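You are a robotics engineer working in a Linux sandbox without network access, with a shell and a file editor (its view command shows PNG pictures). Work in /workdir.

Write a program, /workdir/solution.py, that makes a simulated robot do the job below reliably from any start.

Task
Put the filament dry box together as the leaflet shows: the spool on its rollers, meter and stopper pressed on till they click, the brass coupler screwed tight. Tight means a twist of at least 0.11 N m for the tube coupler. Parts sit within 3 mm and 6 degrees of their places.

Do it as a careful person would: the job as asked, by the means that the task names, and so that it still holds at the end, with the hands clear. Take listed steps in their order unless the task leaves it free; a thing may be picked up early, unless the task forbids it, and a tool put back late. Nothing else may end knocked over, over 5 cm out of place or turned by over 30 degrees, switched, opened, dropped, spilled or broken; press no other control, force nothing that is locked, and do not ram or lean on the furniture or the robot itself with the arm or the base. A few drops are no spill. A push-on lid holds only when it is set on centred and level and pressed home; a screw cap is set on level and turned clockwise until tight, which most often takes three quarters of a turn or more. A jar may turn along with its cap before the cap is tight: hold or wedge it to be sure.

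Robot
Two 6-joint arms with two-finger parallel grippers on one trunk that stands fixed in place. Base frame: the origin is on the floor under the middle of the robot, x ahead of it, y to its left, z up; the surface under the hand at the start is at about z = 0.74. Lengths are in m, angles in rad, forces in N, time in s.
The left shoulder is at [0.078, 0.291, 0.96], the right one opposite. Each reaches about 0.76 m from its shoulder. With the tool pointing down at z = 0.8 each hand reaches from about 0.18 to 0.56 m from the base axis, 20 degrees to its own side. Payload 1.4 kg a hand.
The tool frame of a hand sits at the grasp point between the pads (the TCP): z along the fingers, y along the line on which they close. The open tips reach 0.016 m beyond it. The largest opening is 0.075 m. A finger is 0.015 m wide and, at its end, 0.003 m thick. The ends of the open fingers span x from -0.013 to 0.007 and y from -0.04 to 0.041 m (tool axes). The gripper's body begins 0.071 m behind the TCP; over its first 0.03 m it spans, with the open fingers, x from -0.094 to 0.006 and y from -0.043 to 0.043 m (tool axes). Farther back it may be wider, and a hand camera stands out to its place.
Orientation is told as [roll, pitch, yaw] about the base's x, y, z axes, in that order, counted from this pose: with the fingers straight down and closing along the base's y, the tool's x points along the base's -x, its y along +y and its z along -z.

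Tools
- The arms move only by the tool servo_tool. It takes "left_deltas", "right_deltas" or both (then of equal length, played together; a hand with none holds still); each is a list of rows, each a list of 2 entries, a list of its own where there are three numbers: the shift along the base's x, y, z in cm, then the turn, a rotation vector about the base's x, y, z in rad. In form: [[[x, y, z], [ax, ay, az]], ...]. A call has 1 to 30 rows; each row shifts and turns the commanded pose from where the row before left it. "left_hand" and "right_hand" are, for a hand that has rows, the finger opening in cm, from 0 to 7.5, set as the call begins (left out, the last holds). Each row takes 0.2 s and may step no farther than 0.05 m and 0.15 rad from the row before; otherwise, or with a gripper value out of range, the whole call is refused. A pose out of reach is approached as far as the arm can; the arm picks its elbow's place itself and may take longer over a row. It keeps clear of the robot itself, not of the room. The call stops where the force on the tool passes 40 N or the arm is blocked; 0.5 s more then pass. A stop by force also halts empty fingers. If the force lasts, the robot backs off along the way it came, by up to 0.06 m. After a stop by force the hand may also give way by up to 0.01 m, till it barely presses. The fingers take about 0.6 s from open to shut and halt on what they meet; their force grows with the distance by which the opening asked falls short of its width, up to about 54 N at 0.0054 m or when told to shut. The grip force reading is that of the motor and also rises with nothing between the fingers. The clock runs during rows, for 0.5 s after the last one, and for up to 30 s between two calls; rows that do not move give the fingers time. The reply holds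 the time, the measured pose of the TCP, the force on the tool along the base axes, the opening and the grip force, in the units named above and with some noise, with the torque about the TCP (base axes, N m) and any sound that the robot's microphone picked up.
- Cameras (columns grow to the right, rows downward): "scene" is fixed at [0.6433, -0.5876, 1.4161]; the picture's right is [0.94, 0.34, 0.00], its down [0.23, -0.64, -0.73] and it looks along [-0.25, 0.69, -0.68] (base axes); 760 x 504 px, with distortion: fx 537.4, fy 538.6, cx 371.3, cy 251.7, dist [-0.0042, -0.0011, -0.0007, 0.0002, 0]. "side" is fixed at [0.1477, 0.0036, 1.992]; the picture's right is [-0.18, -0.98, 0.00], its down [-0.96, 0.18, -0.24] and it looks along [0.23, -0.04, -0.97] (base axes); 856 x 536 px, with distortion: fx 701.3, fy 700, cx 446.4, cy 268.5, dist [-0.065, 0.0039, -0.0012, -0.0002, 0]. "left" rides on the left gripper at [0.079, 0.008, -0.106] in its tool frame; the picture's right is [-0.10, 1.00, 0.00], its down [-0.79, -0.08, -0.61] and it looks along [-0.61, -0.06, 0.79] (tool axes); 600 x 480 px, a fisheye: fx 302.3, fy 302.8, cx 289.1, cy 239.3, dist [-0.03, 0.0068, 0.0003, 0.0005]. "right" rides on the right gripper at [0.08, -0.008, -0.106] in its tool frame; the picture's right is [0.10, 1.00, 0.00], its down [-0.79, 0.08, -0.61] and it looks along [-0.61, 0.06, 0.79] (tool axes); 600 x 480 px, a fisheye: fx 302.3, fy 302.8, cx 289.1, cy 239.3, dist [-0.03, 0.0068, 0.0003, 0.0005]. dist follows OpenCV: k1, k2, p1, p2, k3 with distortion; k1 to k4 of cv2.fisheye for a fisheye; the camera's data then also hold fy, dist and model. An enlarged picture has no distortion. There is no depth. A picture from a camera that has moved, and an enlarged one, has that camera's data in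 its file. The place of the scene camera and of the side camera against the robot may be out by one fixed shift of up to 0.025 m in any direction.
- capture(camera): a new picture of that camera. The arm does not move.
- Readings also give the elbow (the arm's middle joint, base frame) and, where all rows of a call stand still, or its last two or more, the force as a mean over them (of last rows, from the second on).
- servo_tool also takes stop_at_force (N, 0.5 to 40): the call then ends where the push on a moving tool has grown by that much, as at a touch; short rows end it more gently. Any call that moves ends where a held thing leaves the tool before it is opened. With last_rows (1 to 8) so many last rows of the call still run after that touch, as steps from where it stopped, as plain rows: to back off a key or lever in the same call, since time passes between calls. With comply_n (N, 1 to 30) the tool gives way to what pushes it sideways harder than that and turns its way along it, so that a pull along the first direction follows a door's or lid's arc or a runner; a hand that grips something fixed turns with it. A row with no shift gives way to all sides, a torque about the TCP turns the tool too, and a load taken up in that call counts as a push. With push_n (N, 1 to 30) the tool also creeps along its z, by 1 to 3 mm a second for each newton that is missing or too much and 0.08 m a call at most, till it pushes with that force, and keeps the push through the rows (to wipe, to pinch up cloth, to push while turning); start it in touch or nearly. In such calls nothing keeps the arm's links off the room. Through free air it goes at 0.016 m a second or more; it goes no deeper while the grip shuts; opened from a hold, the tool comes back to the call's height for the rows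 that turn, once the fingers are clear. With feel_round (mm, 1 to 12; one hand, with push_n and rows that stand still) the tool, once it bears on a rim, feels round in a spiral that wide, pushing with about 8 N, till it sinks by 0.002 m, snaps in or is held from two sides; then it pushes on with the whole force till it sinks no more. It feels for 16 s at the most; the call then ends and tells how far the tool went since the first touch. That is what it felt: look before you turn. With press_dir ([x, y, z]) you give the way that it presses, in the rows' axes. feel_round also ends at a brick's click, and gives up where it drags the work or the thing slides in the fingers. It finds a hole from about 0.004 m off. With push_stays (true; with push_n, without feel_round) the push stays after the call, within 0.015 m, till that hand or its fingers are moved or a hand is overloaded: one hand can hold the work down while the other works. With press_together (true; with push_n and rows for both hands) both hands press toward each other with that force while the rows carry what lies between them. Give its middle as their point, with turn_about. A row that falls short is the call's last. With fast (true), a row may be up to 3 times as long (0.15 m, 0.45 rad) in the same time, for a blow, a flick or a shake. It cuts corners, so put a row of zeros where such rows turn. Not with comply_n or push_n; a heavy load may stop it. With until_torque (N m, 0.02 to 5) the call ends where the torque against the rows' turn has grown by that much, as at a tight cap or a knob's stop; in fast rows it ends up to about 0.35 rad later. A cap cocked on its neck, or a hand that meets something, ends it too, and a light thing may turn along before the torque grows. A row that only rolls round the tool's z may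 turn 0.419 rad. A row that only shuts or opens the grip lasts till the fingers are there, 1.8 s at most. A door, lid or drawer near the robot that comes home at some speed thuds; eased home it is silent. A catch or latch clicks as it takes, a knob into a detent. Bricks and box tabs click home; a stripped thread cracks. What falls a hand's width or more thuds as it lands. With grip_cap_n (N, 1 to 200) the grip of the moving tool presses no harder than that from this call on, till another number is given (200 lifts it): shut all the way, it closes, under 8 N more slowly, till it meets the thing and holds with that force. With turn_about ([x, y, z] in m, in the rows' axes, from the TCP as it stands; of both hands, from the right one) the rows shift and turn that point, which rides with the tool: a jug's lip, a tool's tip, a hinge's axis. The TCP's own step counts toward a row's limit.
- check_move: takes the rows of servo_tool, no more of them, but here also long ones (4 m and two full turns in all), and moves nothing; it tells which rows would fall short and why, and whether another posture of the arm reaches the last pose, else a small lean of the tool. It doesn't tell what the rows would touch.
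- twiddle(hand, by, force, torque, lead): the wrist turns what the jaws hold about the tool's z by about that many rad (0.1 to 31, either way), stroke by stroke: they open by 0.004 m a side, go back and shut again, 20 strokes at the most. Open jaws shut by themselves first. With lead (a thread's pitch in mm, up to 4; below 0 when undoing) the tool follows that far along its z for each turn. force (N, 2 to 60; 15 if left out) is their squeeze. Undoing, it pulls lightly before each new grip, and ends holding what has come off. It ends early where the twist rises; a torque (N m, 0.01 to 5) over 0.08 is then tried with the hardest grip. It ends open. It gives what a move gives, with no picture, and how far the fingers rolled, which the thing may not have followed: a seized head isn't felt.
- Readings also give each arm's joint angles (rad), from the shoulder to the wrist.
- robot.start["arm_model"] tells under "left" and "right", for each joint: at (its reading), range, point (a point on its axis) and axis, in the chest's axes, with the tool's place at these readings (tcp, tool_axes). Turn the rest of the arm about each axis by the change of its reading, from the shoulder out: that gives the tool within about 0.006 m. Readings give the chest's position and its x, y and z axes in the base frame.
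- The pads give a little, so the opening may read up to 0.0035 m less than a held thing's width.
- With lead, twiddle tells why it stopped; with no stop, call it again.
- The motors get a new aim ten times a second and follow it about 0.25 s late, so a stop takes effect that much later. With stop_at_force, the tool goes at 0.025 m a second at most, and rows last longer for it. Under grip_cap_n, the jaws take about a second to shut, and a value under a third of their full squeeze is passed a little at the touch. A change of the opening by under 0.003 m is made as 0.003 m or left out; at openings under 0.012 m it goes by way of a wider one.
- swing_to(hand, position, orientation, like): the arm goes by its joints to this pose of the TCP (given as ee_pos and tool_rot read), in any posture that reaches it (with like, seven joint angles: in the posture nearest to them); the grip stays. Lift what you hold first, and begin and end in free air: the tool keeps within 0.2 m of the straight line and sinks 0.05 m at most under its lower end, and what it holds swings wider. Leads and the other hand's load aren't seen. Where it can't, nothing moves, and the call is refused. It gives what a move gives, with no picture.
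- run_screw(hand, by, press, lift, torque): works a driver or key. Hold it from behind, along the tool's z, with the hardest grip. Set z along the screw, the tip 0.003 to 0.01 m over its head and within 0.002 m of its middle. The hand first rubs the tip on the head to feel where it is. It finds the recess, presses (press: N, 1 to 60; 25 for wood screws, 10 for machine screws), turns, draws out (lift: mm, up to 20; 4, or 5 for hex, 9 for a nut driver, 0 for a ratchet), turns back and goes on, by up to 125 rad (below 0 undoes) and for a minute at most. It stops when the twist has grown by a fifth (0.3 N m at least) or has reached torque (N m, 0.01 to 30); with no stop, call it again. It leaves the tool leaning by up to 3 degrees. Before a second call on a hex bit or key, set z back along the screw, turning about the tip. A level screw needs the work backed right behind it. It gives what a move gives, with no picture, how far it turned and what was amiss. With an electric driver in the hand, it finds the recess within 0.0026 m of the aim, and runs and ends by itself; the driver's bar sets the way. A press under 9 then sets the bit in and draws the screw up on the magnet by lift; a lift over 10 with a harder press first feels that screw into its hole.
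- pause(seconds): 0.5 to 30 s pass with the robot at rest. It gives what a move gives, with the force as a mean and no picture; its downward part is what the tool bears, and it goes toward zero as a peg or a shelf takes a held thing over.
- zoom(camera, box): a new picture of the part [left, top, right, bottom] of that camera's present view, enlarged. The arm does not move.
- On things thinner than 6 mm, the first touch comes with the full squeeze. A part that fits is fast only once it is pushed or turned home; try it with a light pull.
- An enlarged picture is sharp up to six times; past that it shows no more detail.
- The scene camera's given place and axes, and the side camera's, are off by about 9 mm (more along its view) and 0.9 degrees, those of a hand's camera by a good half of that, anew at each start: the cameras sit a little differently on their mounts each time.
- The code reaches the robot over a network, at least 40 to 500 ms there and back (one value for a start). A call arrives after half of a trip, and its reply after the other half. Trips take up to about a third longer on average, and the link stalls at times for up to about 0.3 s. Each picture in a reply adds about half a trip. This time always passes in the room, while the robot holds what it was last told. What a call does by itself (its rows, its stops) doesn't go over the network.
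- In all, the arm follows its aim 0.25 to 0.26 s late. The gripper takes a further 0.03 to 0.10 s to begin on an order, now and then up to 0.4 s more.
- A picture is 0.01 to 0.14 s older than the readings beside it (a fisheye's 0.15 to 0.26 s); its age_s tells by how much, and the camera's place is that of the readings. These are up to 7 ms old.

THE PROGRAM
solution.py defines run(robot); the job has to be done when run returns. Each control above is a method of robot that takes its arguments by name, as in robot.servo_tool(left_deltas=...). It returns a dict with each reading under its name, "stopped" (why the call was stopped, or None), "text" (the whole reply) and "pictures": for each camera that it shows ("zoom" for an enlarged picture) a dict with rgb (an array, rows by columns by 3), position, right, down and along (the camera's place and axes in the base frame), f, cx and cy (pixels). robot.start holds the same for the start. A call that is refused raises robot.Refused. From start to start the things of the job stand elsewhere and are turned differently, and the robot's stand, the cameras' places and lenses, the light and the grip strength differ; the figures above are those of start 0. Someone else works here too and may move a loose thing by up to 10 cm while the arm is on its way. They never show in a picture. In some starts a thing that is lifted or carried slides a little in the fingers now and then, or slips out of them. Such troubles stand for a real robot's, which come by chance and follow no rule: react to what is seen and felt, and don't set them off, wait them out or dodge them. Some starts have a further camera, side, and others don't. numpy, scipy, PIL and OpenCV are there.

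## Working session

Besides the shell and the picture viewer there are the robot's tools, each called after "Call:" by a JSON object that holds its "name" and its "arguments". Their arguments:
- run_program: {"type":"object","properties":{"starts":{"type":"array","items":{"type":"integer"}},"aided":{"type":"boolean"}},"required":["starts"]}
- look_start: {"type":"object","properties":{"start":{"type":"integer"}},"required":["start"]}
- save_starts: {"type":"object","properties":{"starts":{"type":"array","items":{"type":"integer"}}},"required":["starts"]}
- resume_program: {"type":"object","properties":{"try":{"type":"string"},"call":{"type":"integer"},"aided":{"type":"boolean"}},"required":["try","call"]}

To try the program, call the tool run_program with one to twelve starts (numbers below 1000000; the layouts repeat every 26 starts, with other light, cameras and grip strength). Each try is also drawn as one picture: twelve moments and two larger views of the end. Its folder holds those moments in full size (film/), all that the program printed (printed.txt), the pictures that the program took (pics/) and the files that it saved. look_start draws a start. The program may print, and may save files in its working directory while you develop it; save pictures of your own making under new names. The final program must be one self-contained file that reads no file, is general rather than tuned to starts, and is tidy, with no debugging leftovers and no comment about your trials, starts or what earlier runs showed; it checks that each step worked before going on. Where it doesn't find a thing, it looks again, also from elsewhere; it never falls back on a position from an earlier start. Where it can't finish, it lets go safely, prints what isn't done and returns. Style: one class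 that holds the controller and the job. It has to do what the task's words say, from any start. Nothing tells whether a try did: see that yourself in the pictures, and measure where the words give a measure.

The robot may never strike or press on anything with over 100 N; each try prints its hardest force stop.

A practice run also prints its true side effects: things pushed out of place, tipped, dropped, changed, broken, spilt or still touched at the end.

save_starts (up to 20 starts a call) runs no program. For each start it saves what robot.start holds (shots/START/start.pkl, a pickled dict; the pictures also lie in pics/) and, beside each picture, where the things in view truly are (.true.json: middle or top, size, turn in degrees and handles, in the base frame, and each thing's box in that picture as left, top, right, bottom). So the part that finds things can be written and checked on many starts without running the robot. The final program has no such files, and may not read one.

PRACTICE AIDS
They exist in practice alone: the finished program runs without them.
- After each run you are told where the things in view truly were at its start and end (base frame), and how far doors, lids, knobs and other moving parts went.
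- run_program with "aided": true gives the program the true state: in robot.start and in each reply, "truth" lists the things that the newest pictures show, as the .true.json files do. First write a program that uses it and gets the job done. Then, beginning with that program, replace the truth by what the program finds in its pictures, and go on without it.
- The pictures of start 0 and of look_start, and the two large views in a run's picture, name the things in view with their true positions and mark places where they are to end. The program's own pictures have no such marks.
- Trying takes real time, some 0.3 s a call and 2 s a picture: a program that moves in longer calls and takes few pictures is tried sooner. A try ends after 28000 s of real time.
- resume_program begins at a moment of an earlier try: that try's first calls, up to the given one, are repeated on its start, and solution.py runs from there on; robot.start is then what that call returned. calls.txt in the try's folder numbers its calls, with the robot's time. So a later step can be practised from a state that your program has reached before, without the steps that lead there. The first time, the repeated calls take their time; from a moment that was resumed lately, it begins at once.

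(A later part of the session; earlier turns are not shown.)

View /workdir/runs/003_start0/leaf.png

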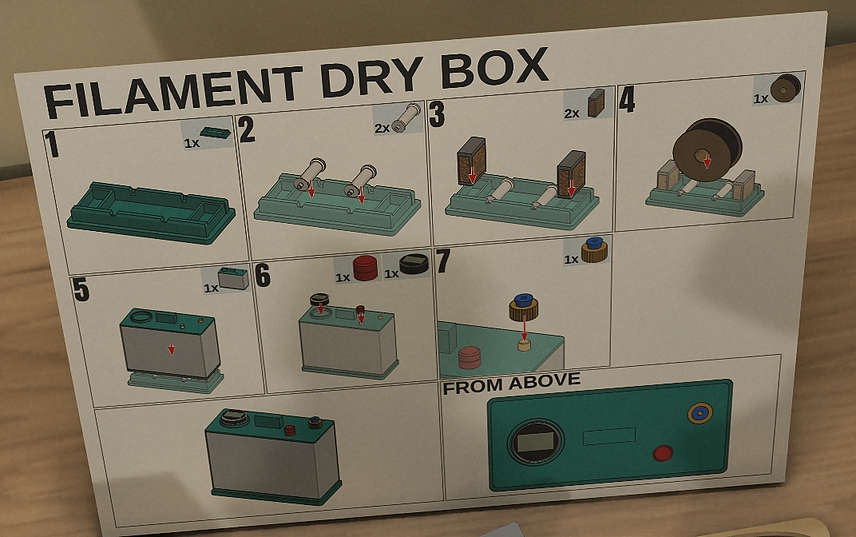

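View /workdir/runs/003_start0/film.png

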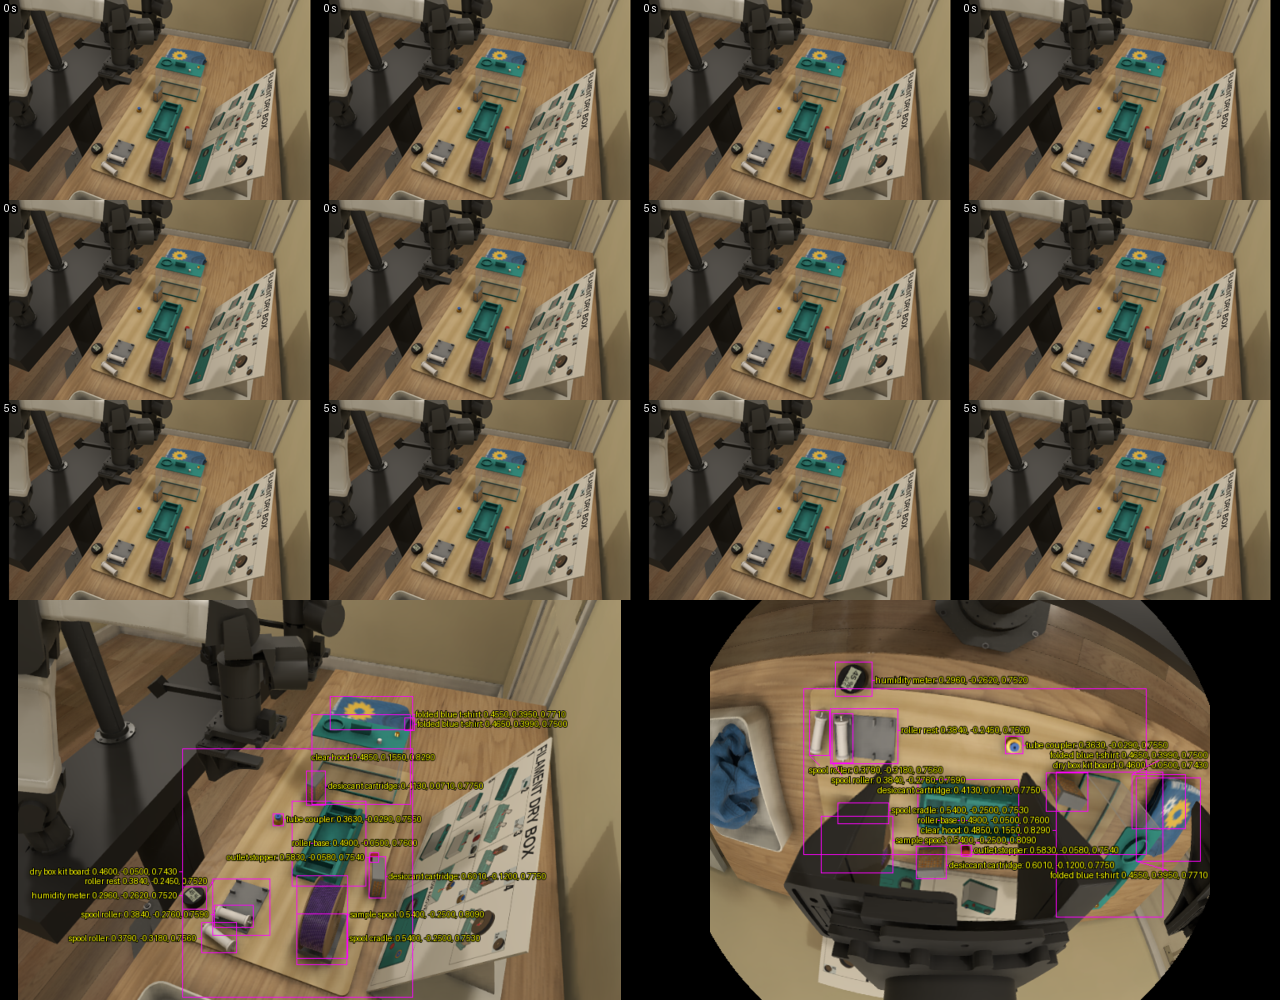

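View /workdir/runs/003_start0/leaf1.png

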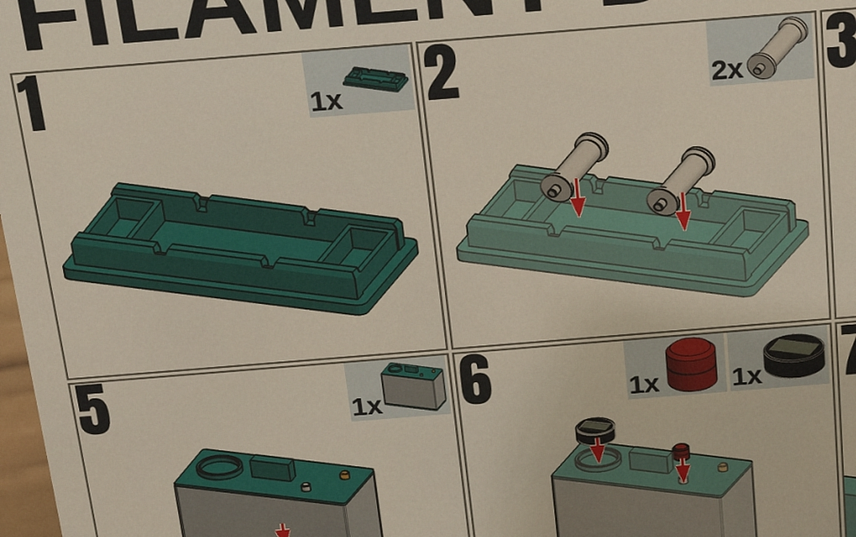

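View /workdir/runs/003_start0/leaf2.png

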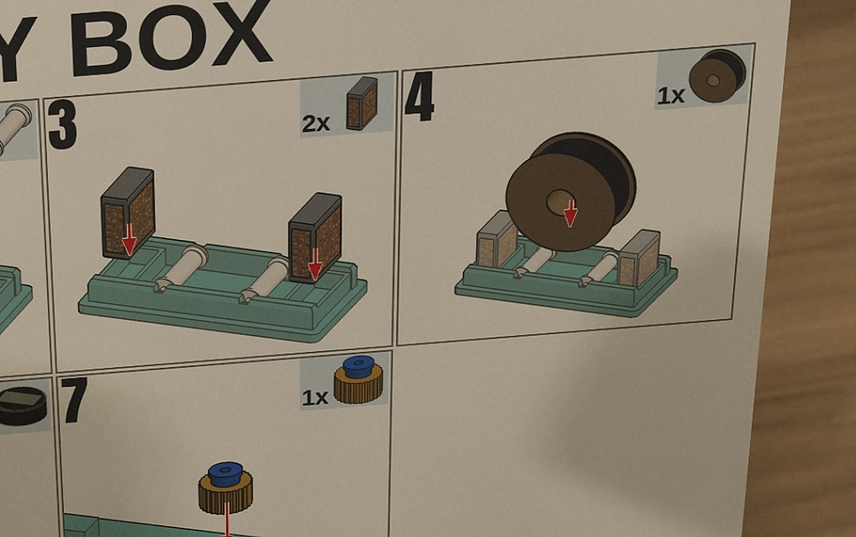

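View /workdir/runs/003_start0/leaf4.png

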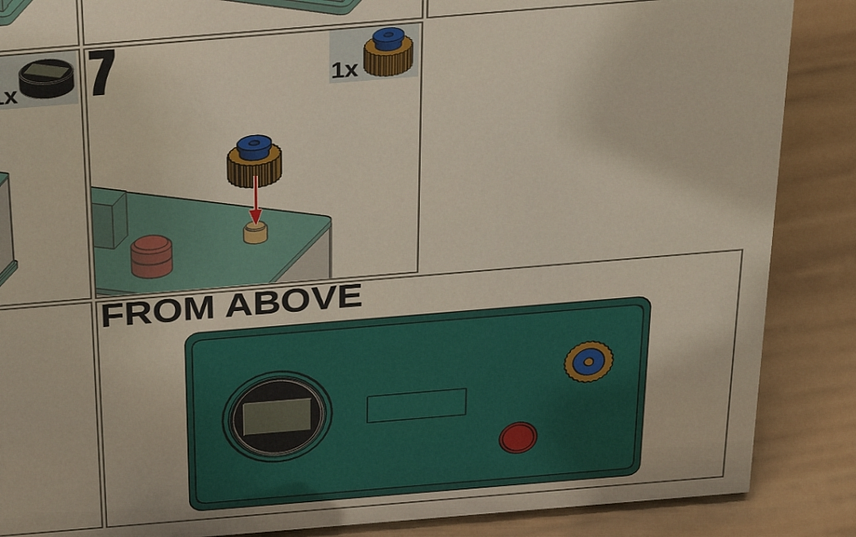

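View /workdir/runs/003_start0/base.png

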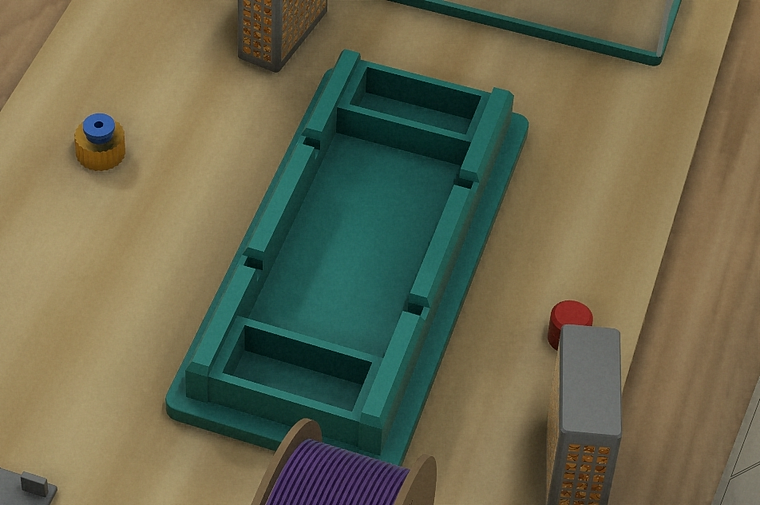

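View /workdir/runs/003_start0/hood.png

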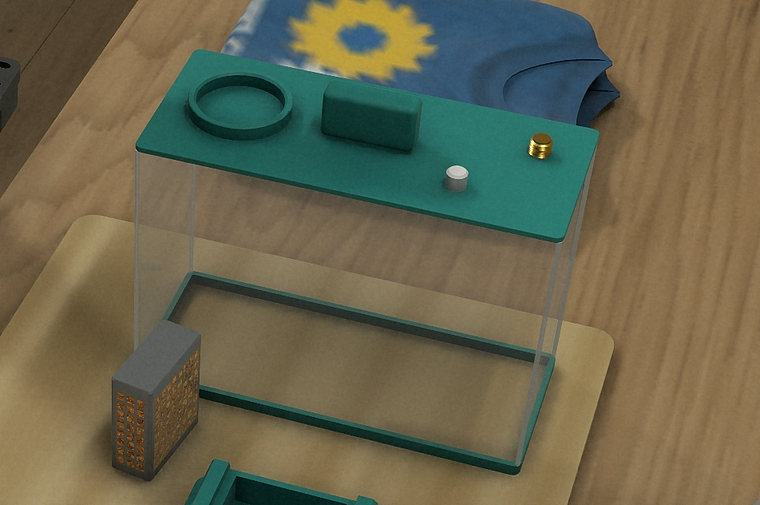

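View /workdir/runs/003_start0/roll.png

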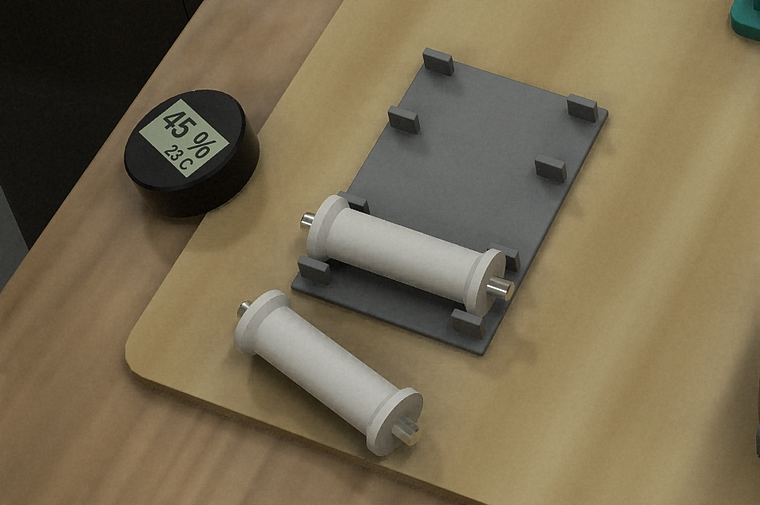

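View /workdir/runs/003_start0/spool.png

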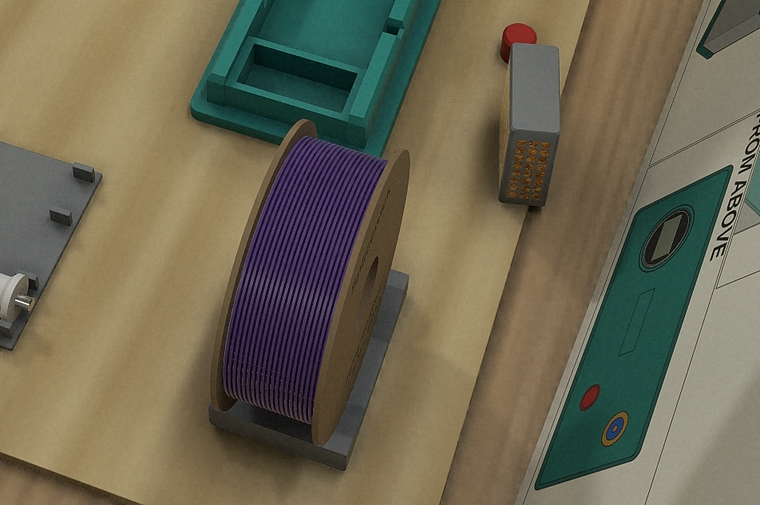

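View /workdir/runs/003_start0/base2.png

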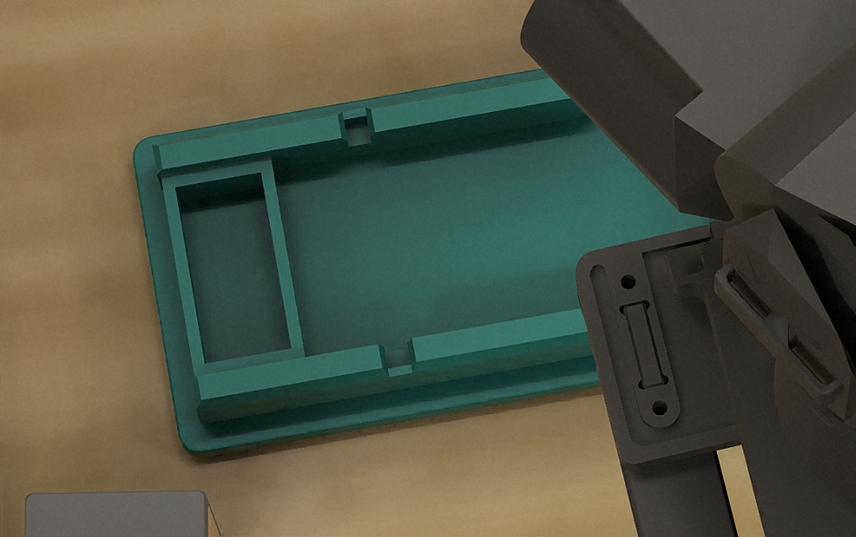

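```bash
cd /workdir; cat > /tmp/b.py <<'E'
import json, glob, collections
D=collections.defaultdict(list)
for i in range(26):
    T={}
    for f in glob.glob(f'shots/{i}/pics/*.true.json'):
        for t in json.load(open(f))['things']:
            T[(t['name'],tuple(t['centre']))]=t
    for (n,c),t in sorted(T.items()): D[n].append((i,t))
main=['roller base','dry box kit board','spool roller','roller rest','desiccant cartridge','sample spool','spool cradle','clear hood','humidity meter','outlet stopper','tube coupler']
for n in main:
    print(n, set(tuple(t['size']) for i,t in D[n]))
    print('  '+' | '.join(f"{i}: {t['centre'][0]:.3f} {t['centre'][1]:.3f} {t['centre'][2]:.3f} y{t['yaw']:.0f}"+(f" T{t['tilt']}" if t['tilt'] else '') for i,t in D[n]))
print([ (n,len(v)) for n,v in D.items() if n not in main])
E
python3 /tmp/b.py
```

```text
roller base {(0.204, 0.096, 0.029)}
  0: 0.490 -0.050 0.760 y-90 | 1: 0.443 0.008 0.760 y-89 | 2: 0.490 0.000 0.760 y-90 | 3: 0.506 0.067 0.760 y177 | 4: 0.486 0.018 0.760 y-88 | 5: 0.456 0.033 0.760 y12 | 6: 0.456 -0.152 0.760 y-90 | 7: 0.485 0.049 0.760 y-88 | 8: 0.385 -0.045 0.760 y-88 | 9: 0.563 0.040 0.760 y-93 | 10: 0.487 -0.064 0.760 y120 | 11: 0.536 0.006 0.760 y-85 | 12: 0.384 -0.154 0.760 y-63 | 13: 0.437 0.079 0.760 y91 | 14: 0.418 0.008 0.760 y-175 | 15: 0.440 0.000 0.760 y-90 | 16: 0.475 -0.106 0.760 y-89 | 17: 0.446 -0.180 0.760 y-88 | 18: 0.402 0.027 0.760 y175 | 19: 0.385 -0.014 0.760 y-76 | 20: 0.480 -0.106 0.760 y-92 | 21: 0.440 -0.100 0.760 y-90 | 22: 0.454 -0.126 0.760 y-9 | 23: 0.390 -0.061 0.760 y-91 | 24: 0.486 -0.096 0.760 y-89 | 25: 0.492 -0.097 0.760 y-89
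dry box kit board {(0.57, 0.3, 0.006)}
  0: 0.460 -0.050 0.743 y-90 | 1: 0.413 0.008 0.743 y-89 | 2: 0.460 0.000 0.743 y-90 | 3: 0.447 0.003 0.743 y-91 | 4: 0.456 0.017 0.743 y-88 | 5: 0.401 0.003 0.743 y-88 | 6: 0.426 -0.152 0.743 y-90 | 7: 0.455 0.048 0.743 y-88 | 8: 0.355 -0.046 0.743 y-88 | 9: 0.510 0.000 0.743 y-90 | 10: 0.410 -0.050 0.743 y-90 | 11: 0.462 0.012 0.743 y-91 | 12: 0.409 -0.144 0.743 y-91 | 13: 0.410 0.050 0.743 y-90 | 14: 0.357 0.001 0.743 y-89 | 15: 0.410 0.000 0.743 y-90 | 16: 0.445 -0.106 0.743 y-89 | 17: 0.416 -0.181 0.743 y-88 | 18: 0.345 -0.034 0.743 y-92 | 19: 0.360 -0.050 0.743 y-90 | 20: 0.450 -0.106 0.743 y-92 | 21: 0.410 -0.100 0.743 y-90 | 22: 0.393 -0.155 0.743 y-93 | 23: 0.360 -0.060 0.743 y-91 | 24: 0.456 -0.096 0.743 y-89 | 25: 0.462 -0.098 0.743 y-89
spool roller {(0.021, 0.073, 0.021)}
  0: 0.379 -0.318 0.756 y-105 | 0: 0.384 -0.276 0.759 y-90 T4 | 1: 0.350 -0.192 0.758 y84 T8 | 1: 0.363 -0.267 0.756 y-100 T11 | 2: 0.385 -0.176 0.759 y-172 T11 | 2: 0.434 -0.288 0.754 y-63 T7 | 3: 0.352 -0.219 0.758 y92 T12 | 3: 0.375 -0.303 0.753 y-50 T146 | 4: 0.445 -0.277 0.753 y67 T13 | 4: 0.472 -0.156 0.756 y-2 T11 | 5: 0.299 -0.294 0.754 y42 T66 | 5: 0.334 -0.226 0.759 y-88 T4 | 6: 0.344 -0.408 0.758 y137 T34 | 6: 0.417 -0.322 0.756 y-177 T11 | 7: 0.344 -0.143 0.758 y-99 T3 | 7: 0.453 -0.257 0.754 y-7 T6 | 8: 0.278 -0.387 0.751 y101 T64 | 8: 0.343 -0.349 0.753 y-151 T13 | 9: 0.434 -0.166 0.759 y-90 T4 | 9: 0.435 -0.318 0.750 y161 | 10: 0.415 -0.236 0.756 y-151 T11 | 10: 0.428 -0.358 0.754 y-10 T6 | 11: 0.469 -0.174 0.756 y-164 T11 | 11: 0.551 -0.318 0.750 y-119 | 12: 0.330 -0.308 0.759 y-91 T4 | 12: 0.385 -0.434 0.753 y-19 T167 | 13: 0.287 -0.153 0.758 y-83 T3 | 13: 0.418 -0.252 0.754 y-167 T6 | 14: 0.228 -0.264 0.755 y159 T67 | 14: 0.307 -0.290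 0.753 y6 T12 | 15: 0.351 -0.333 0.750 y102 | 15: 0.441 -0.323 0.750 y-63 | 16: 0.369 -0.411 0.754 y160 T6 | 16: 0.372 -0.274 0.759 y-89 T4 | 17: 0.376 -0.480 0.753 y15 T101 | 17: 0.422 -0.342 0.756 y164 T11 | 18: 0.235 -0.319 0.754 y-3 T10 | 18: 0.351 -0.209 0.756 y-4 T11 | 19: 0.284 -0.276 0.759 y-90 T4 | 19: 0.284 -0.216 0.759 y-90 T4 | 20: 0.354 -0.333 0.758 y1 T3 | 20: 0.369 -0.269 0.759 y-92 T4 | 21: 0.341 -0.395 0.754 y-15 T6 | 21: 0.399 -0.392 0.753 y-137 T124 | 22: 0.293 -0.440 0.753 y31 T13 | 22: 0.427 -0.488 0.750 y90 T169 | 23: 0.288 -0.326 0.756 y70 | 23: 0.417 -0.367 0.750 y-80 T124 | 24: 0.349 -0.379 0.754 y-11 T8 | 24: 0.456 -0.325 0.756 y98 T11 | 25: 0.349 -0.380 0.754 y-167 T8 | 25: 0.433 -0.422 0.750 y39
roller rest {(0.096, 0.068, 0.012)}
  0: 0.384 -0.245 0.752 y-90 | 1: 0.340 -0.189 0.752 y-90 | 2: 0.384 -0.195 0.752 y-90 | 3: 0.369 -0.191 0.752 y-91 | 4: 0.386 -0.180 0.752 y-88 | 5: 0.333 -0.195 0.752 y-88 | 6: 0.349 -0.347 0.752 y-90 | 7: 0.387 -0.150 0.752 y-88 | 8: 0.284 -0.243 0.752 y-88 | 9: 0.434 -0.195 0.752 y-90 | 10: 0.334 -0.245 0.752 y-90 | 11: 0.381 -0.181 0.752 y-91 | 12: 0.330 -0.337 0.752 y-91 | 13: 0.334 -0.145 0.752 y-90 | 14: 0.286 -0.194 0.752 y-89 | 15: 0.334 -0.195 0.752 y-90 | 16: 0.373 -0.303 0.752 y-89 | 17: 0.348 -0.378 0.752 y-88 | 18: 0.264 -0.226 0.752 y-92 | 19: 0.284 -0.245 0.752 y-90 | 20: 0.368 -0.298 0.752 y-92 | 21: 0.334 -0.295 0.752 y-90 | 22: 0.307 -0.346 0.752 y-93 | 23: 0.281 -0.254 0.752 y-91 | 24: 0.382 -0.292 0.752 y-89 | 25: 0.388 -0.293 0.752 y-89
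desiccant cartridge {(0.022, 0.05, 0.058)}
  0: 0.413 0.071 0.775 y-9 | 0: 0.601 -0.120 0.775 y-166 | 1: 0.218 -0.053 0.751 y44 T90 | 1: 0.535 -0.031 0.775 y-39 | 2: 0.293 -0.129 0.773 y-120 T9 | 2: 0.605 -0.006 0.775 y165 | 3: 0.363 0.095 0.775 y-130 | 3: 0.431 -0.100 0.775 y130 | 4: 0.330 0.023 0.775 y-37 | 4: 0.583 -0.021 0.775 y-13 | 5: 0.311 -0.078 0.775 y-109 | 5: 0.523 -0.090 0.775 y101 | 6: 0.296 -0.207 0.775 y45 | 6: 0.332 -0.092 0.775 y-51 | 7: 0.335 0.003 0.775 y109 | 7: 0.388 -0.059 0.775 y-153 | 8: 0.474 -0.018 0.775 y-100 | 8: 0.537 -0.189 0.762 y172 T64 | 9: 0.423 -0.117 0.775 y-76 | 9: 0.655 -0.076 0.775 y-87 | 10: 0.242 0.054 0.772 y-127 T9 | 10: 0.292 -0.149 0.775 y-25 | 11: 0.284 0.133 0.751 y44 T90 | 11: 0.335 -0.005 0.775 y146 | 12: 0.270 -0.424 0.775 y-129 | 12: 0.550 -0.089 0.775 y145 | 13: 0.295 0.287 0.775 y-148 | 13: 0.548 0.090 0.775 y150 | 14: 0.273 0.072 0.775 y-26 | 14: 0.403 0.106 0.775 y-29 | 15: 0.343 -0.105 0.775 y134 | 15: 0.534 0.032 0.775 y-9 | 16: 0.323 -0.009 0.775 y170 | 16: 0.344 -0.153 0.775 y2 | 17: 0.250 -0.246 0.772 y-54 T9 | 17: 0.538 -0.094 0.775 y-155 | 18: 0.246 0.076 0.775 y35 | 18: 0.261 -0.117 0.775 y136 | 19: 0.483 -0.123 0.775 y-1 | 19: 0.500 0.052 0.775 y99 | 20: 0.350 0.109 0.775 y-103 | 20: 0.362 -0.065 0.775 y97 | 21: 0.527 -0.128 0.775 y83 | 21: 0.556 -0.291 0.775 y9 | 22: 0.248 -0.145 0.775 y-4 | 22: 0.493 -0.252 0.775 y121 | 23: 0.226 0.114 0.775 y-66 | 23: 0.489 -0.076 0.775 y-81 | 24: 0.378 -0.149 0.775 y7 | 24: 0.583 -0.195 0.775 y-86 | 25: 0.579 -0.158 0.775 y13 | 25: 0.597 0.002 0.775 y78
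sample spool {(0.12, 0.044, 0.12)}
  0: 0.540 -0.250 0.809 y-90 | 1: 0.451 -0.317 0.800 y51 T45 | 2: 0.540 -0.200 0.809 y-90 | 3: 0.441 -0.322 0.791 y136 T70 | 4: 0.542 -0.181 0.809 y-88 | 5: 0.439 -0.247 0.806 y125 T5 | 6: 0.400 -0.476 0.792 y140 T67 | 7: 0.544 -0.285 0.794 y176 T53 | 8: 0.433 -0.364 0.800 y-79 T27 | 9: 0.580 -0.335 0.795 y-163 T54 | 10: 0.490 -0.250 0.809 y-90 | 11: 0.537 -0.190 0.809 y-91 | 12: 0.485 -0.345 0.809 y-91 | 13: 0.490 -0.150 0.809 y-90 | 14: 0.441 -0.197 0.809 y-89 | 15: 0.490 -0.200 0.809 y-90 | 16: 0.561 -0.437 0.795 y13 T53 | 17: 0.504 -0.378 0.809 y-88 | 18: 0.423 -0.366 0.800 y85 T33 | 19: 0.366 -0.370 0.800 y-90 T31 | 20: 0.511 -0.415 0.802 y126 T17 | 21: 0.490 -0.300 0.809 y-90 | 22: 0.463 -0.358 0.809 y-93 | 23: 0.437 -0.262 0.809 y-91 | 24: 0.538 -0.295 0.809 y-89 | 25: 0.544 -0.297 0.809 y-89
spool cradle {(0.088, 0.06, 0.015)}
  0: 0.540 -0.250 0.753 y-90 | 1: 0.497 -0.182 0.753 y-89 | 4: 0.542 -0.181 0.753 y-88 | 5: 0.489 -0.194 0.753 y-88 | 6: 0.505 -0.352 0.753 y-90 | 8: 0.440 -0.244 0.753 y-88 | 9: 0.590 -0.200 0.753 y-90 | 11: 0.537 -0.190 0.753 y-91 | 12: 0.485 -0.345 0.753 y-91 | 14: 0.441 -0.197 0.753 y-89 | 15: 0.490 -0.200 0.753 y-90 | 16: 0.529 -0.305 0.753 y-89 | 17: 0.504 -0.378 0.753 y-88 | 18: 0.420 -0.236 0.753 y-92 | 19: 0.440 -0.250 0.753 y-90 | 21: 0.490 -0.300 0.753 y-90 | 22: 0.463 -0.358 0.753 y-93 | 23: 0.437 -0.262 0.753 y-91 | 24: 0.538 -0.295 0.753 y-89 | 25: 0.544 -0.297 0.753 y-89
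clear hood {(0.198, 0.088, 0.167)}
  0: 0.485 0.155 0.829 y0 | 1: 0.464 0.200 0.829 y-4 | 2: 0.376 0.259 0.828 y4 T4 | 3: 0.474 0.208 0.829 y-1 | 4: 0.475 0.223 0.829 y2 | 5: 0.417 0.233 0.829 y-19 | 6: 0.422 0.070 0.829 y137 | 7: 0.499 0.232 0.829 y178 | 8: 0.352 0.199 0.829 y-175 | 9: 0.520 0.221 0.829 y-10 | 10: 0.435 0.155 0.829 y0 | 11: 0.492 0.217 0.829 y-1 | 12: 0.438 0.061 0.829 y-1 | 13: 0.435 0.255 0.829 y0 | 14: 0.392 0.231 0.829 y10 | 15: 0.478 0.206 0.829 y-6 | 16: 0.466 0.099 0.829 y1 | 17: 0.433 0.025 0.829 y2 | 18: 0.376 0.171 0.829 y-2 | 19: 0.385 0.155 0.829 y0 | 20: 0.512 0.091 0.829 y3 | 21: 0.435 0.105 0.829 y0 | 22: 0.442 0.056 0.829 y54 | 23: 0.411 0.138 0.829 y-162 | 24: 0.515 0.112 0.829 y160 | 25: 0.485 0.108 0.829 y1
humidity meter {(0.041, 0.041, 0.016)}
  0: 0.296 -0.262 0.752 y-25 T11 | 1: 0.282 0.122 0.754 y-3 | 2: 0.327 0.027 0.754 y113 | 3: 0.552 -0.052 0.754 y-154 | 4: 0.322 0.285 0.754 y134 | 5: 0.282 0.007 0.754 y152 | 6: 0.540 -0.088 0.754 y79 | 7: 0.352 0.250 0.754 y110 | 8: 0.195 -0.172 0.752 y-43 T11 | 9: 0.381 0.063 0.754 y11 | 10: 0.270 -0.334 0.754 y-155 | 11: 0.301 -0.083 0.752 y133 T13 | 12: 0.252 -0.218 0.753 y82 T15 | 13: 0.423 -0.092 0.754 y-92 | 14: 0.199 0.220 0.753 y-8 T16 | 15: 0.246 0.175 0.752 y-99 T11 | 16: 0.570 -0.157 0.754 y127 | 17: 0.254 0.059 0.753 y-87 T17 | 18: 0.222 0.158 0.754 y165 | 19: 0.205 -0.308 0.753 y30 T15 | 20: 0.591 -0.175 0.754 y176 | 21: 0.271 -0.029 0.754 y150 | 22: 0.394 -0.293 0.754 y-98 | 23: 0.226 0.005 0.754 y9 | 24: 0.594 -0.077 0.754 y-95 | 25: 0.300 -0.260 0.752 y30 T11
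outlet stopper {(0.017, 0.017, 0.016)}
  0: 0.583 -0.058 0.754 y7 | 1: 0.530 0.104 0.754 y-149 | 2: 0.540 0.278 0.754 y123 | 3: 0.309 0.048 0.754 y-5 | 4: 0.314 0.135 0.754 y-88 | 5: 0.282 0.263 0.754 y-129 | 6: 0.290 0.089 0.754 y-50 | 7: 0.564 -0.068 0.754 y-88 | 8: 0.184 0.027 0.748 y101 T90 | 9: 0.365 -0.018 0.754 y45 | 10: 0.245 0.175 0.748 y94 T90 | 11: 0.296 -0.181 0.748 y-84 | 12: 0.547 -0.201 0.754 y-154 | 13: 0.268 0.009 0.754 y-7 | 14: 0.218 0.020 0.754 y31 | 15: 0.267 0.098 0.754 y20 | 16: 0.606 -0.048 0.748 y92 T90 | 17: 0.273 -0.125 0.754 y-75 | 18: 0.433 0.237 0.754 y-61 | 19: 0.366 0.233 0.754 y-3 | 20: 0.282 0.002 0.748 y-91 T90 | 21: 0.246 0.089 0.748 y-123 | 22: 0.264 -0.271 0.754 y-121 | 23: 0.195 -0.201 0.748 y-89 T90 | 24: 0.361 0.102 0.754 y-73 | 25: 0.325 0.160 0.754 y155
tube coupler {(0.022, 0.022, 0.018)}
  0: 0.363 -0.029 0.755 y-176 | 1: 0.292 0.019 0.755 y-153 | 2: 0.320 0.088 0.755 y81 | 3: 0.397 0.300 0.752 y12 T18 | 4: 0.385 0.116 0.755 y35 | 5: 0.365 0.121 0.755 y14 | 6: 0.278 0.024 0.755 y-177 | 7: 0.574 0.093 0.755 y-131 | 8: 0.219 0.211 0.755 y-39 | 9: 0.365 0.158 0.755 y85 | 10: 0.458 0.079 0.755 y-166 | 11: 0.377 0.293 0.755 y-80 | 12: 0.295 -0.011 0.755 y180 | 13: 0.249 0.186 0.752 y-67 T19 | 14: 0.271 0.125 0.755 y80 | 15: 0.391 0.294 0.752 y-23 T21 | 16: 0.297 -0.126 0.755 y-143 | 17: 0.505 -0.043 0.755 y76 | 18: 0.222 0.231 0.755 y73 | 19: 0.314 0.242 0.753 y152 T24 | 20: 0.323 0.037 0.755 y88 | 21: 0.457 0.034 0.755 y-18 | 22: 0.306 0.072 0.755 y162 | 23: 0.237 0.197 0.755 y130 | 24: 0.293 0.119 0.752 y135 T20 | 25: 0.393 -0.205 0.755 y168
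[('folded blue t-shirt', 51), ('blue t-shirt', 8), ('shirt basket', 7), ('dry box leaflet', 9)]
```

```bash
cd /workdir; mkdir -p tmp; cat > /tmp/c.py <<'E'
from PIL import Image, ImageDraw
import sys
for cam,(w,h) in (('side',(428,268)),('scene',(380,252))):
  for part,rng in enumerate((range(0,12),range(12,26))):
    M=Image.new('RGB',(w*4,h*((len(rng)+3)//4)))
    for k,i in enumerate(rng):
        im=Image.open(f'shots/{i}/pics/000_{cam}.png').resize((w,h),Image.LANCZOS)
        ImageDraw.Draw(im).text((3,3),str(i),fill=(255,255,0))
        M.paste(im,((k%4)*w,(k//4)*h))
    M.save(f'tmp/m_{cam}{part}.png')
E
python3 /tmp/c.py
```

```text
(no output)
```

View /workdir/tmp/m_side0.png

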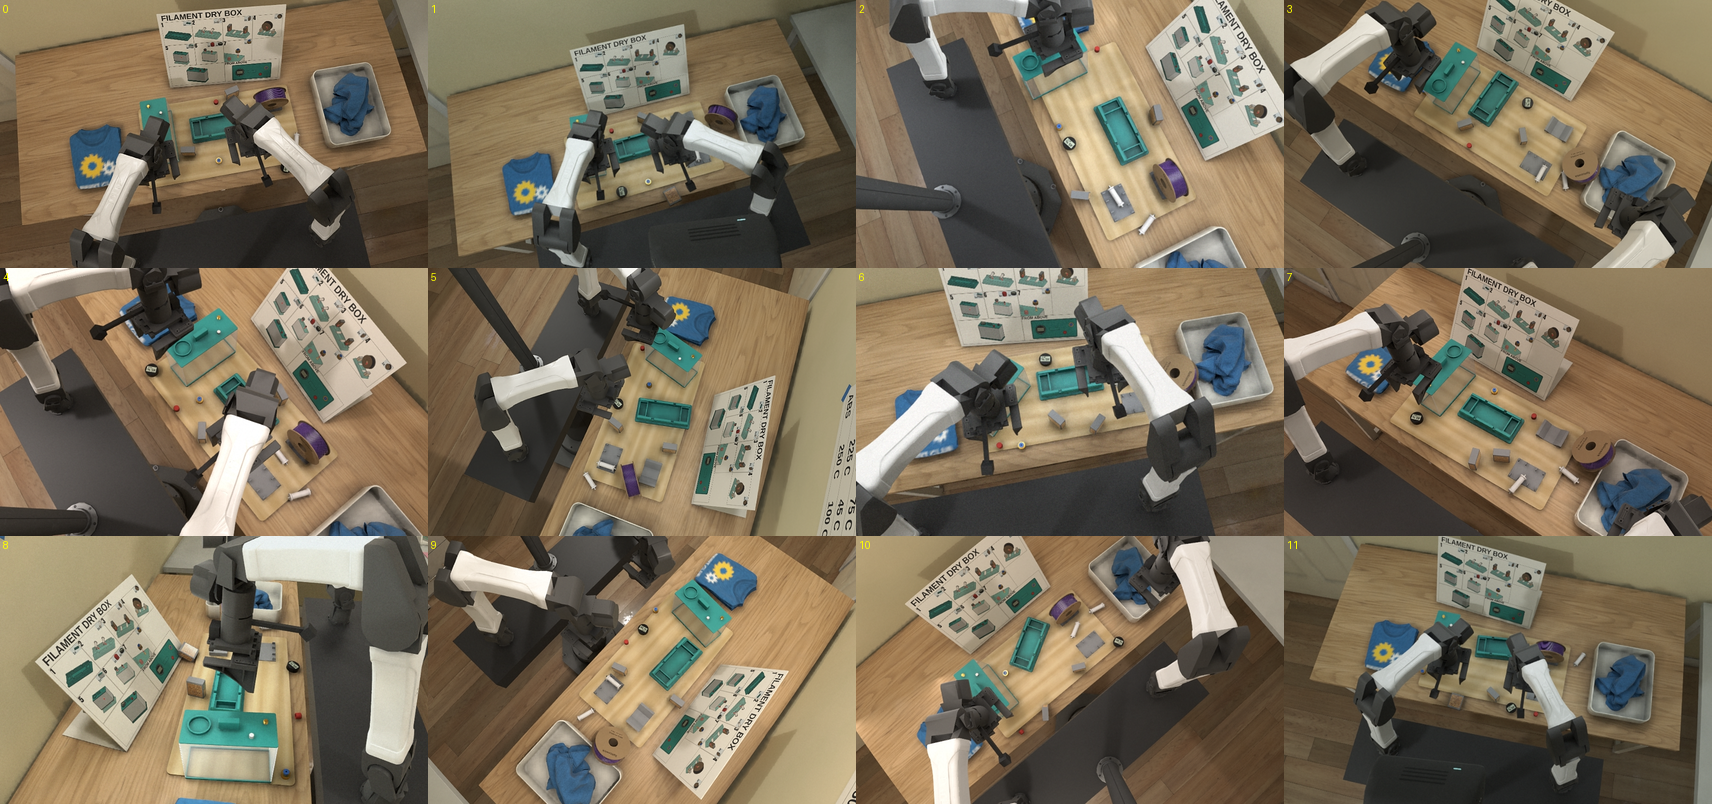

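View /workdir/tmp/m_scene1.png

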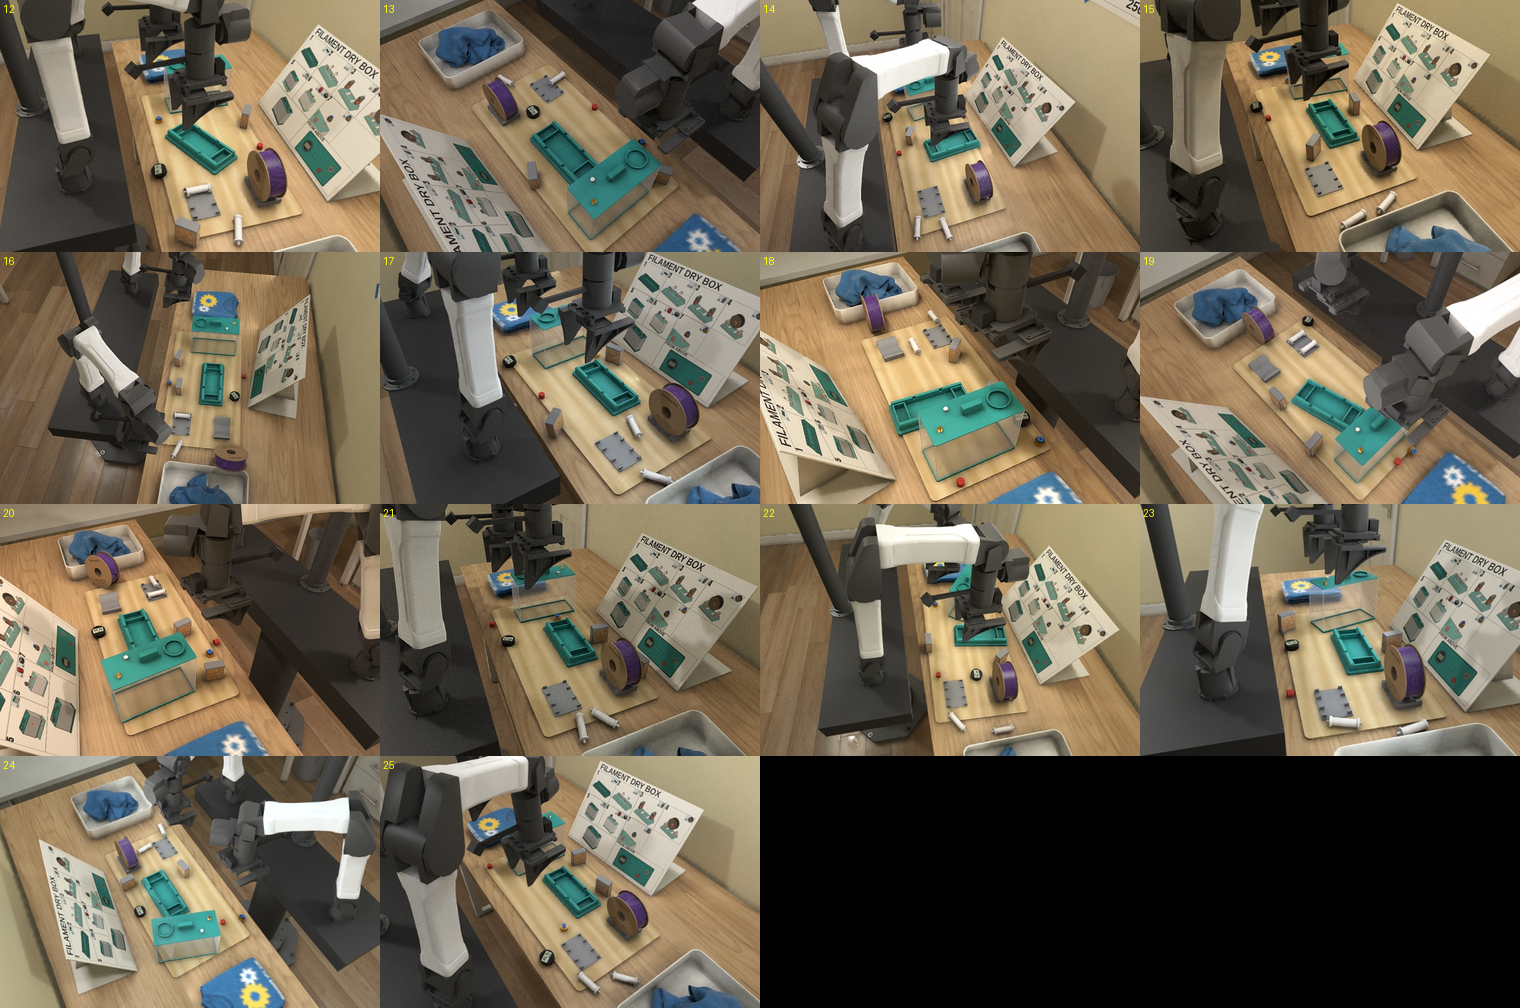

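```bash
cd /workdir; cat > solution.py <<'E'
import numpy as np, os, sys, pickle, time
from PIL import Image
def run(robot):
    print(os.getcwd(), os.listdir('.'), os.path.exists('/workdir/shots'), sys.version)
    T=robot.start.get("truth")
    print(type(T), str(T)[:600])
    r=robot.servo_tool(left_deltas=[[[-1,3,1],[0,0,0]]]*8, right_deltas=[[[-1,-3,1],[0,0,0]]]*8)
    print(r["text"]); print(r.keys(), r["pictures"].keys())
    for cam in ("scene","side"):
        r=robot.capture(camera=cam)
        print(r.keys(), r["text"][:300])
        seen=set()
        T=r["truth"]
        T=T[cam] if isinstance(T,dict) and cam in T else T
        T=T["things"] if isinstance(T,dict) else T
        for k,t in enumerate(T):
            odd = t["name"]=="sample spool" or (t["name"] in("desiccant cartridge","outlet stopper","tube coupler","clear hood") and t["tilt"]>2)
            if odd and "box" in t:
                b=t["box"]
                if isinstance(b,dict): b=b.get(cam)
                cx,cy=(b[0]+b[2])/2,(b[1]+b[3])/2; h=max(b[2]-b[0],b[3]-b[1])*0.6+25
                try:
                    z=robot.zoom(camera=cam,box=[int(cx-h*1.5),int(cy-h),int(cx+h*1.5),int(cy+h)])
                    Image.fromarray(z["pictures"]["zoom"]["rgb"]).save(f"odd_{cam}_{t['name'].split()[-1]}_{k}.png")
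                except Exception as e: print(e)
E
```

```text
(no output)
```

Call:
{"name": "run_program", "arguments": {"starts": [3], "aided": true}}

```text
start 3: the program ran to its end; ended at 2 s after 3 calls; force stops 0; side effects: none; picture: runs/004_start3/film.png
truly, at the start (base frame, m): roller base middle [0.506, 0.067, 0.76], turned 177.0 degrees; spool roller middle [0.375, -0.303, 0.753], turned -50.0 degrees; desiccant cartridge middle [0.431, -0.1, 0.775], turned 130.0 degrees; spool roller middle [0.352, -0.219, 0.758], turned 92.0 degrees; desiccant cartridge middle [0.363, 0.095, 0.775], turned -130.0 degrees; sample spool middle [0.441, -0.322, 0.791], turned 136.0 degrees; clear hood middle [0.474, 0.208, 0.829], turned -1.0 degrees; humidity meter middle [0.552, -0.052, 0.754], turned -154.0 degrees; outlet stopper middle [0.309, 0.048, 0.754], turned -5.0 degrees; tube coupler middle [0.397, 0.3, 0.752], turned 12.0 degrees; folded blue t-shirt middle [0.455, 0.445, 0.771], turned -89.0 degrees; blue t-shirt middle [0.487, -0.501, 0.777], its own corners (two of the hem, then the upper outer ends) [[0.464, -0.53, 0.745], [0.474, -0.471, 0.745], [0.458, -0.412, 0.745], [0.534, -0.546, 0.745]], the middle of its top edge [0.501, -0.475, 0.804], 19% lying open; folded blue t-shirt middle [0.465, 0.45, 0.75], turned -91.0 degrees; shirt basket middle [0.48, -0.492, 0.77], turned -90.0 degrees; dry box kit board middle [0.447, 0.003, 0.743], turned -91.0 degrees; roller rest middle [0.369, -0.191, 0.752], turned -91.0 degrees
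truly, at the end (base frame, m): roller base middle [0.506, 0.067, 0.76], turned 177.0 degrees; spool roller middle [0.375, -0.303, 0.753], turned -50.0 degrees; desiccant cartridge middle [0.431, -0.1, 0.775], turned 130.0 degrees; spool roller middle [0.352, -0.219, 0.758], turned 92.0 degrees; desiccant cartridge middle [0.363, 0.095, 0.775], turned -130.0 degrees; sample spool middle [0.441, -0.322, 0.791], turned 136.0 degrees; clear hood middle [0.474, 0.208, 0.829], turned -1.0 degrees; humidity meter middle [0.552, -0.052, 0.754], turned -154.0 degrees; outlet stopper middle [0.309, 0.048, 0.754], turned -5.0 degrees; tube coupler middle [0.397, 0.3, 0.752], turned 12.0 degrees; folded blue t-shirt middle [0.455, 0.445, 0.771], turned -89.0 degrees; folded blue t-shirt middle [0.465, 0.45, 0.75], turned -91.0 degrees; blue t-shirt middle [0.487, -0.501, 0.777], its own corners (two of the hem, then the upper outer ends) [[0.464, -0.53, 0.745], [0.474, -0.471, 0.745], [0.458, -0.412, 0.745], [0.534, -0.546, 0.745]], the middle of its top edge [0.501, -0.475, 0.804], 19% lying open; shirt basket middle [0.48, -0.492, 0.77], turned -90.0 degrees; roller rest middle [0.369, -0.191, 0.752], turned -91.0 degrees
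/workdir/runs/004_start3 ['.link', 'solution.py', 'printed.txt', 'pics'] True 3.13.15 (main, Aug  5 2026, 12:25:43) [GCC 15.3.0]
<class 'list'> [{'name': 'roller base', 'centre': [0.506, 0.067, 0.76], 'size': [0.204, 0.096, 0.029], 'yaw': 177.0, 'tilt': 0, 'foot_top_z': [0.746, 0.775]}, {'name': 'spool roller', 'centre': [0.375, -0.303, 0.753], 'size': [0.021, 0.073, 0.021], 'yaw': -50.0, 'tilt': 146, 'foot_top_z': [0.735, 0.77]}, {'name': 'desiccant cartridge', 'centre': [0.431, -0.1, 0.775], 'size': [0.022, 0.05, 0.058], 'yaw': 130.0, 'tilt': 0, 'foot_top_z': [0.746, 0.804]}, {'name': 'spool roller', 'centre': [0.352, -0.219, 0.758], 'size': [0.021, 0.073, 0.021], 'yaw': 92.0, 'tilt': 12, 'foot_top_z': [0.744, 0.772]}, {'name': 'des
t: 1.4
left_ee_pos: [0.3178, 0.3725, 1.0033]
left_tool_rot: [0.012, 0.016, 0.024]
left_ft_force: [0.5, 0.6, -1.4]
left_wrist_torque: [-0.04, -0.05, 0.05]
left_opening: 0.075
left_finger_force: 0.1
left_joint angles: [-0.23, 0.161, 0.0, 1.56, 1.433, 1.587, -0.206]
left_elbow: [0.1209, 0.3142, 1.2208]
right_ee_pos: [0.2527, -0.5185, 1.0256]
right_tool_rot: [-0.012, 0.01, -0.028]
right_ft_force: [-3.3, 2.3, -2.5]
right_wrist_torque: [-0.03, -0.04, -0.04]
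right_opening: 0.075
right_finger_force: 0.0
right_joint angles: [-0.74, 0.211, 0.0, 1.414, 1.517, 1.587, -0.712]
right_elbow: [0.1159, -0.3511, 1.218]
right hand out of reach, approached as far as the arm can: row 4 (row 4: joint 4 at its end (1 is at the shoulder); short by 0.034 m and 0.0 rad)
left joints allow a turn about the tool's z of: [1.92, -2.443]
right joints allow a turn about the tool's z of: [0.349, -1.222]
chest position: [0.0, 0.0001, 0.9599]
chest axes: [[1.0, 0.0, 0.0], [0.0, 1.0, 0.0], [0.0, 0.0, 1.0]]
dict_keys(['stopped', 'text', 't', 'left_ee_pos', 'left_tool_rot', 'left_ft_force', 'left_wrist_torque', 'left_opening', 'left_finger_force', 'left_joint angles', 'left_elbow', 'right_ee_pos', 'right_tool_rot', 'right_ft_force', 'right_wrist_torque', 'right_opening', 'right_finger_force', 'right_joint angles', 'right_elbow', 'right hand out of reach, approached as far as the arm can', "left joints allow a turn about the tool's z of", "right joints allow a turn about the tool's z of", 'chest position', 'chest axes', 'truth', 'pictures']) dict_keys([])
dict_keys(['stopped', 'text', 'taken', 'truth', 'pictures']) taken
dict_keys(['stopped', 'text', 'taken', 'truth', 'pictures']) taken
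```

```bash
cd /workdir; ls runs/*start3
```

```text
calls.txt
film
film.png
pics
printed.txt
solution.py
```

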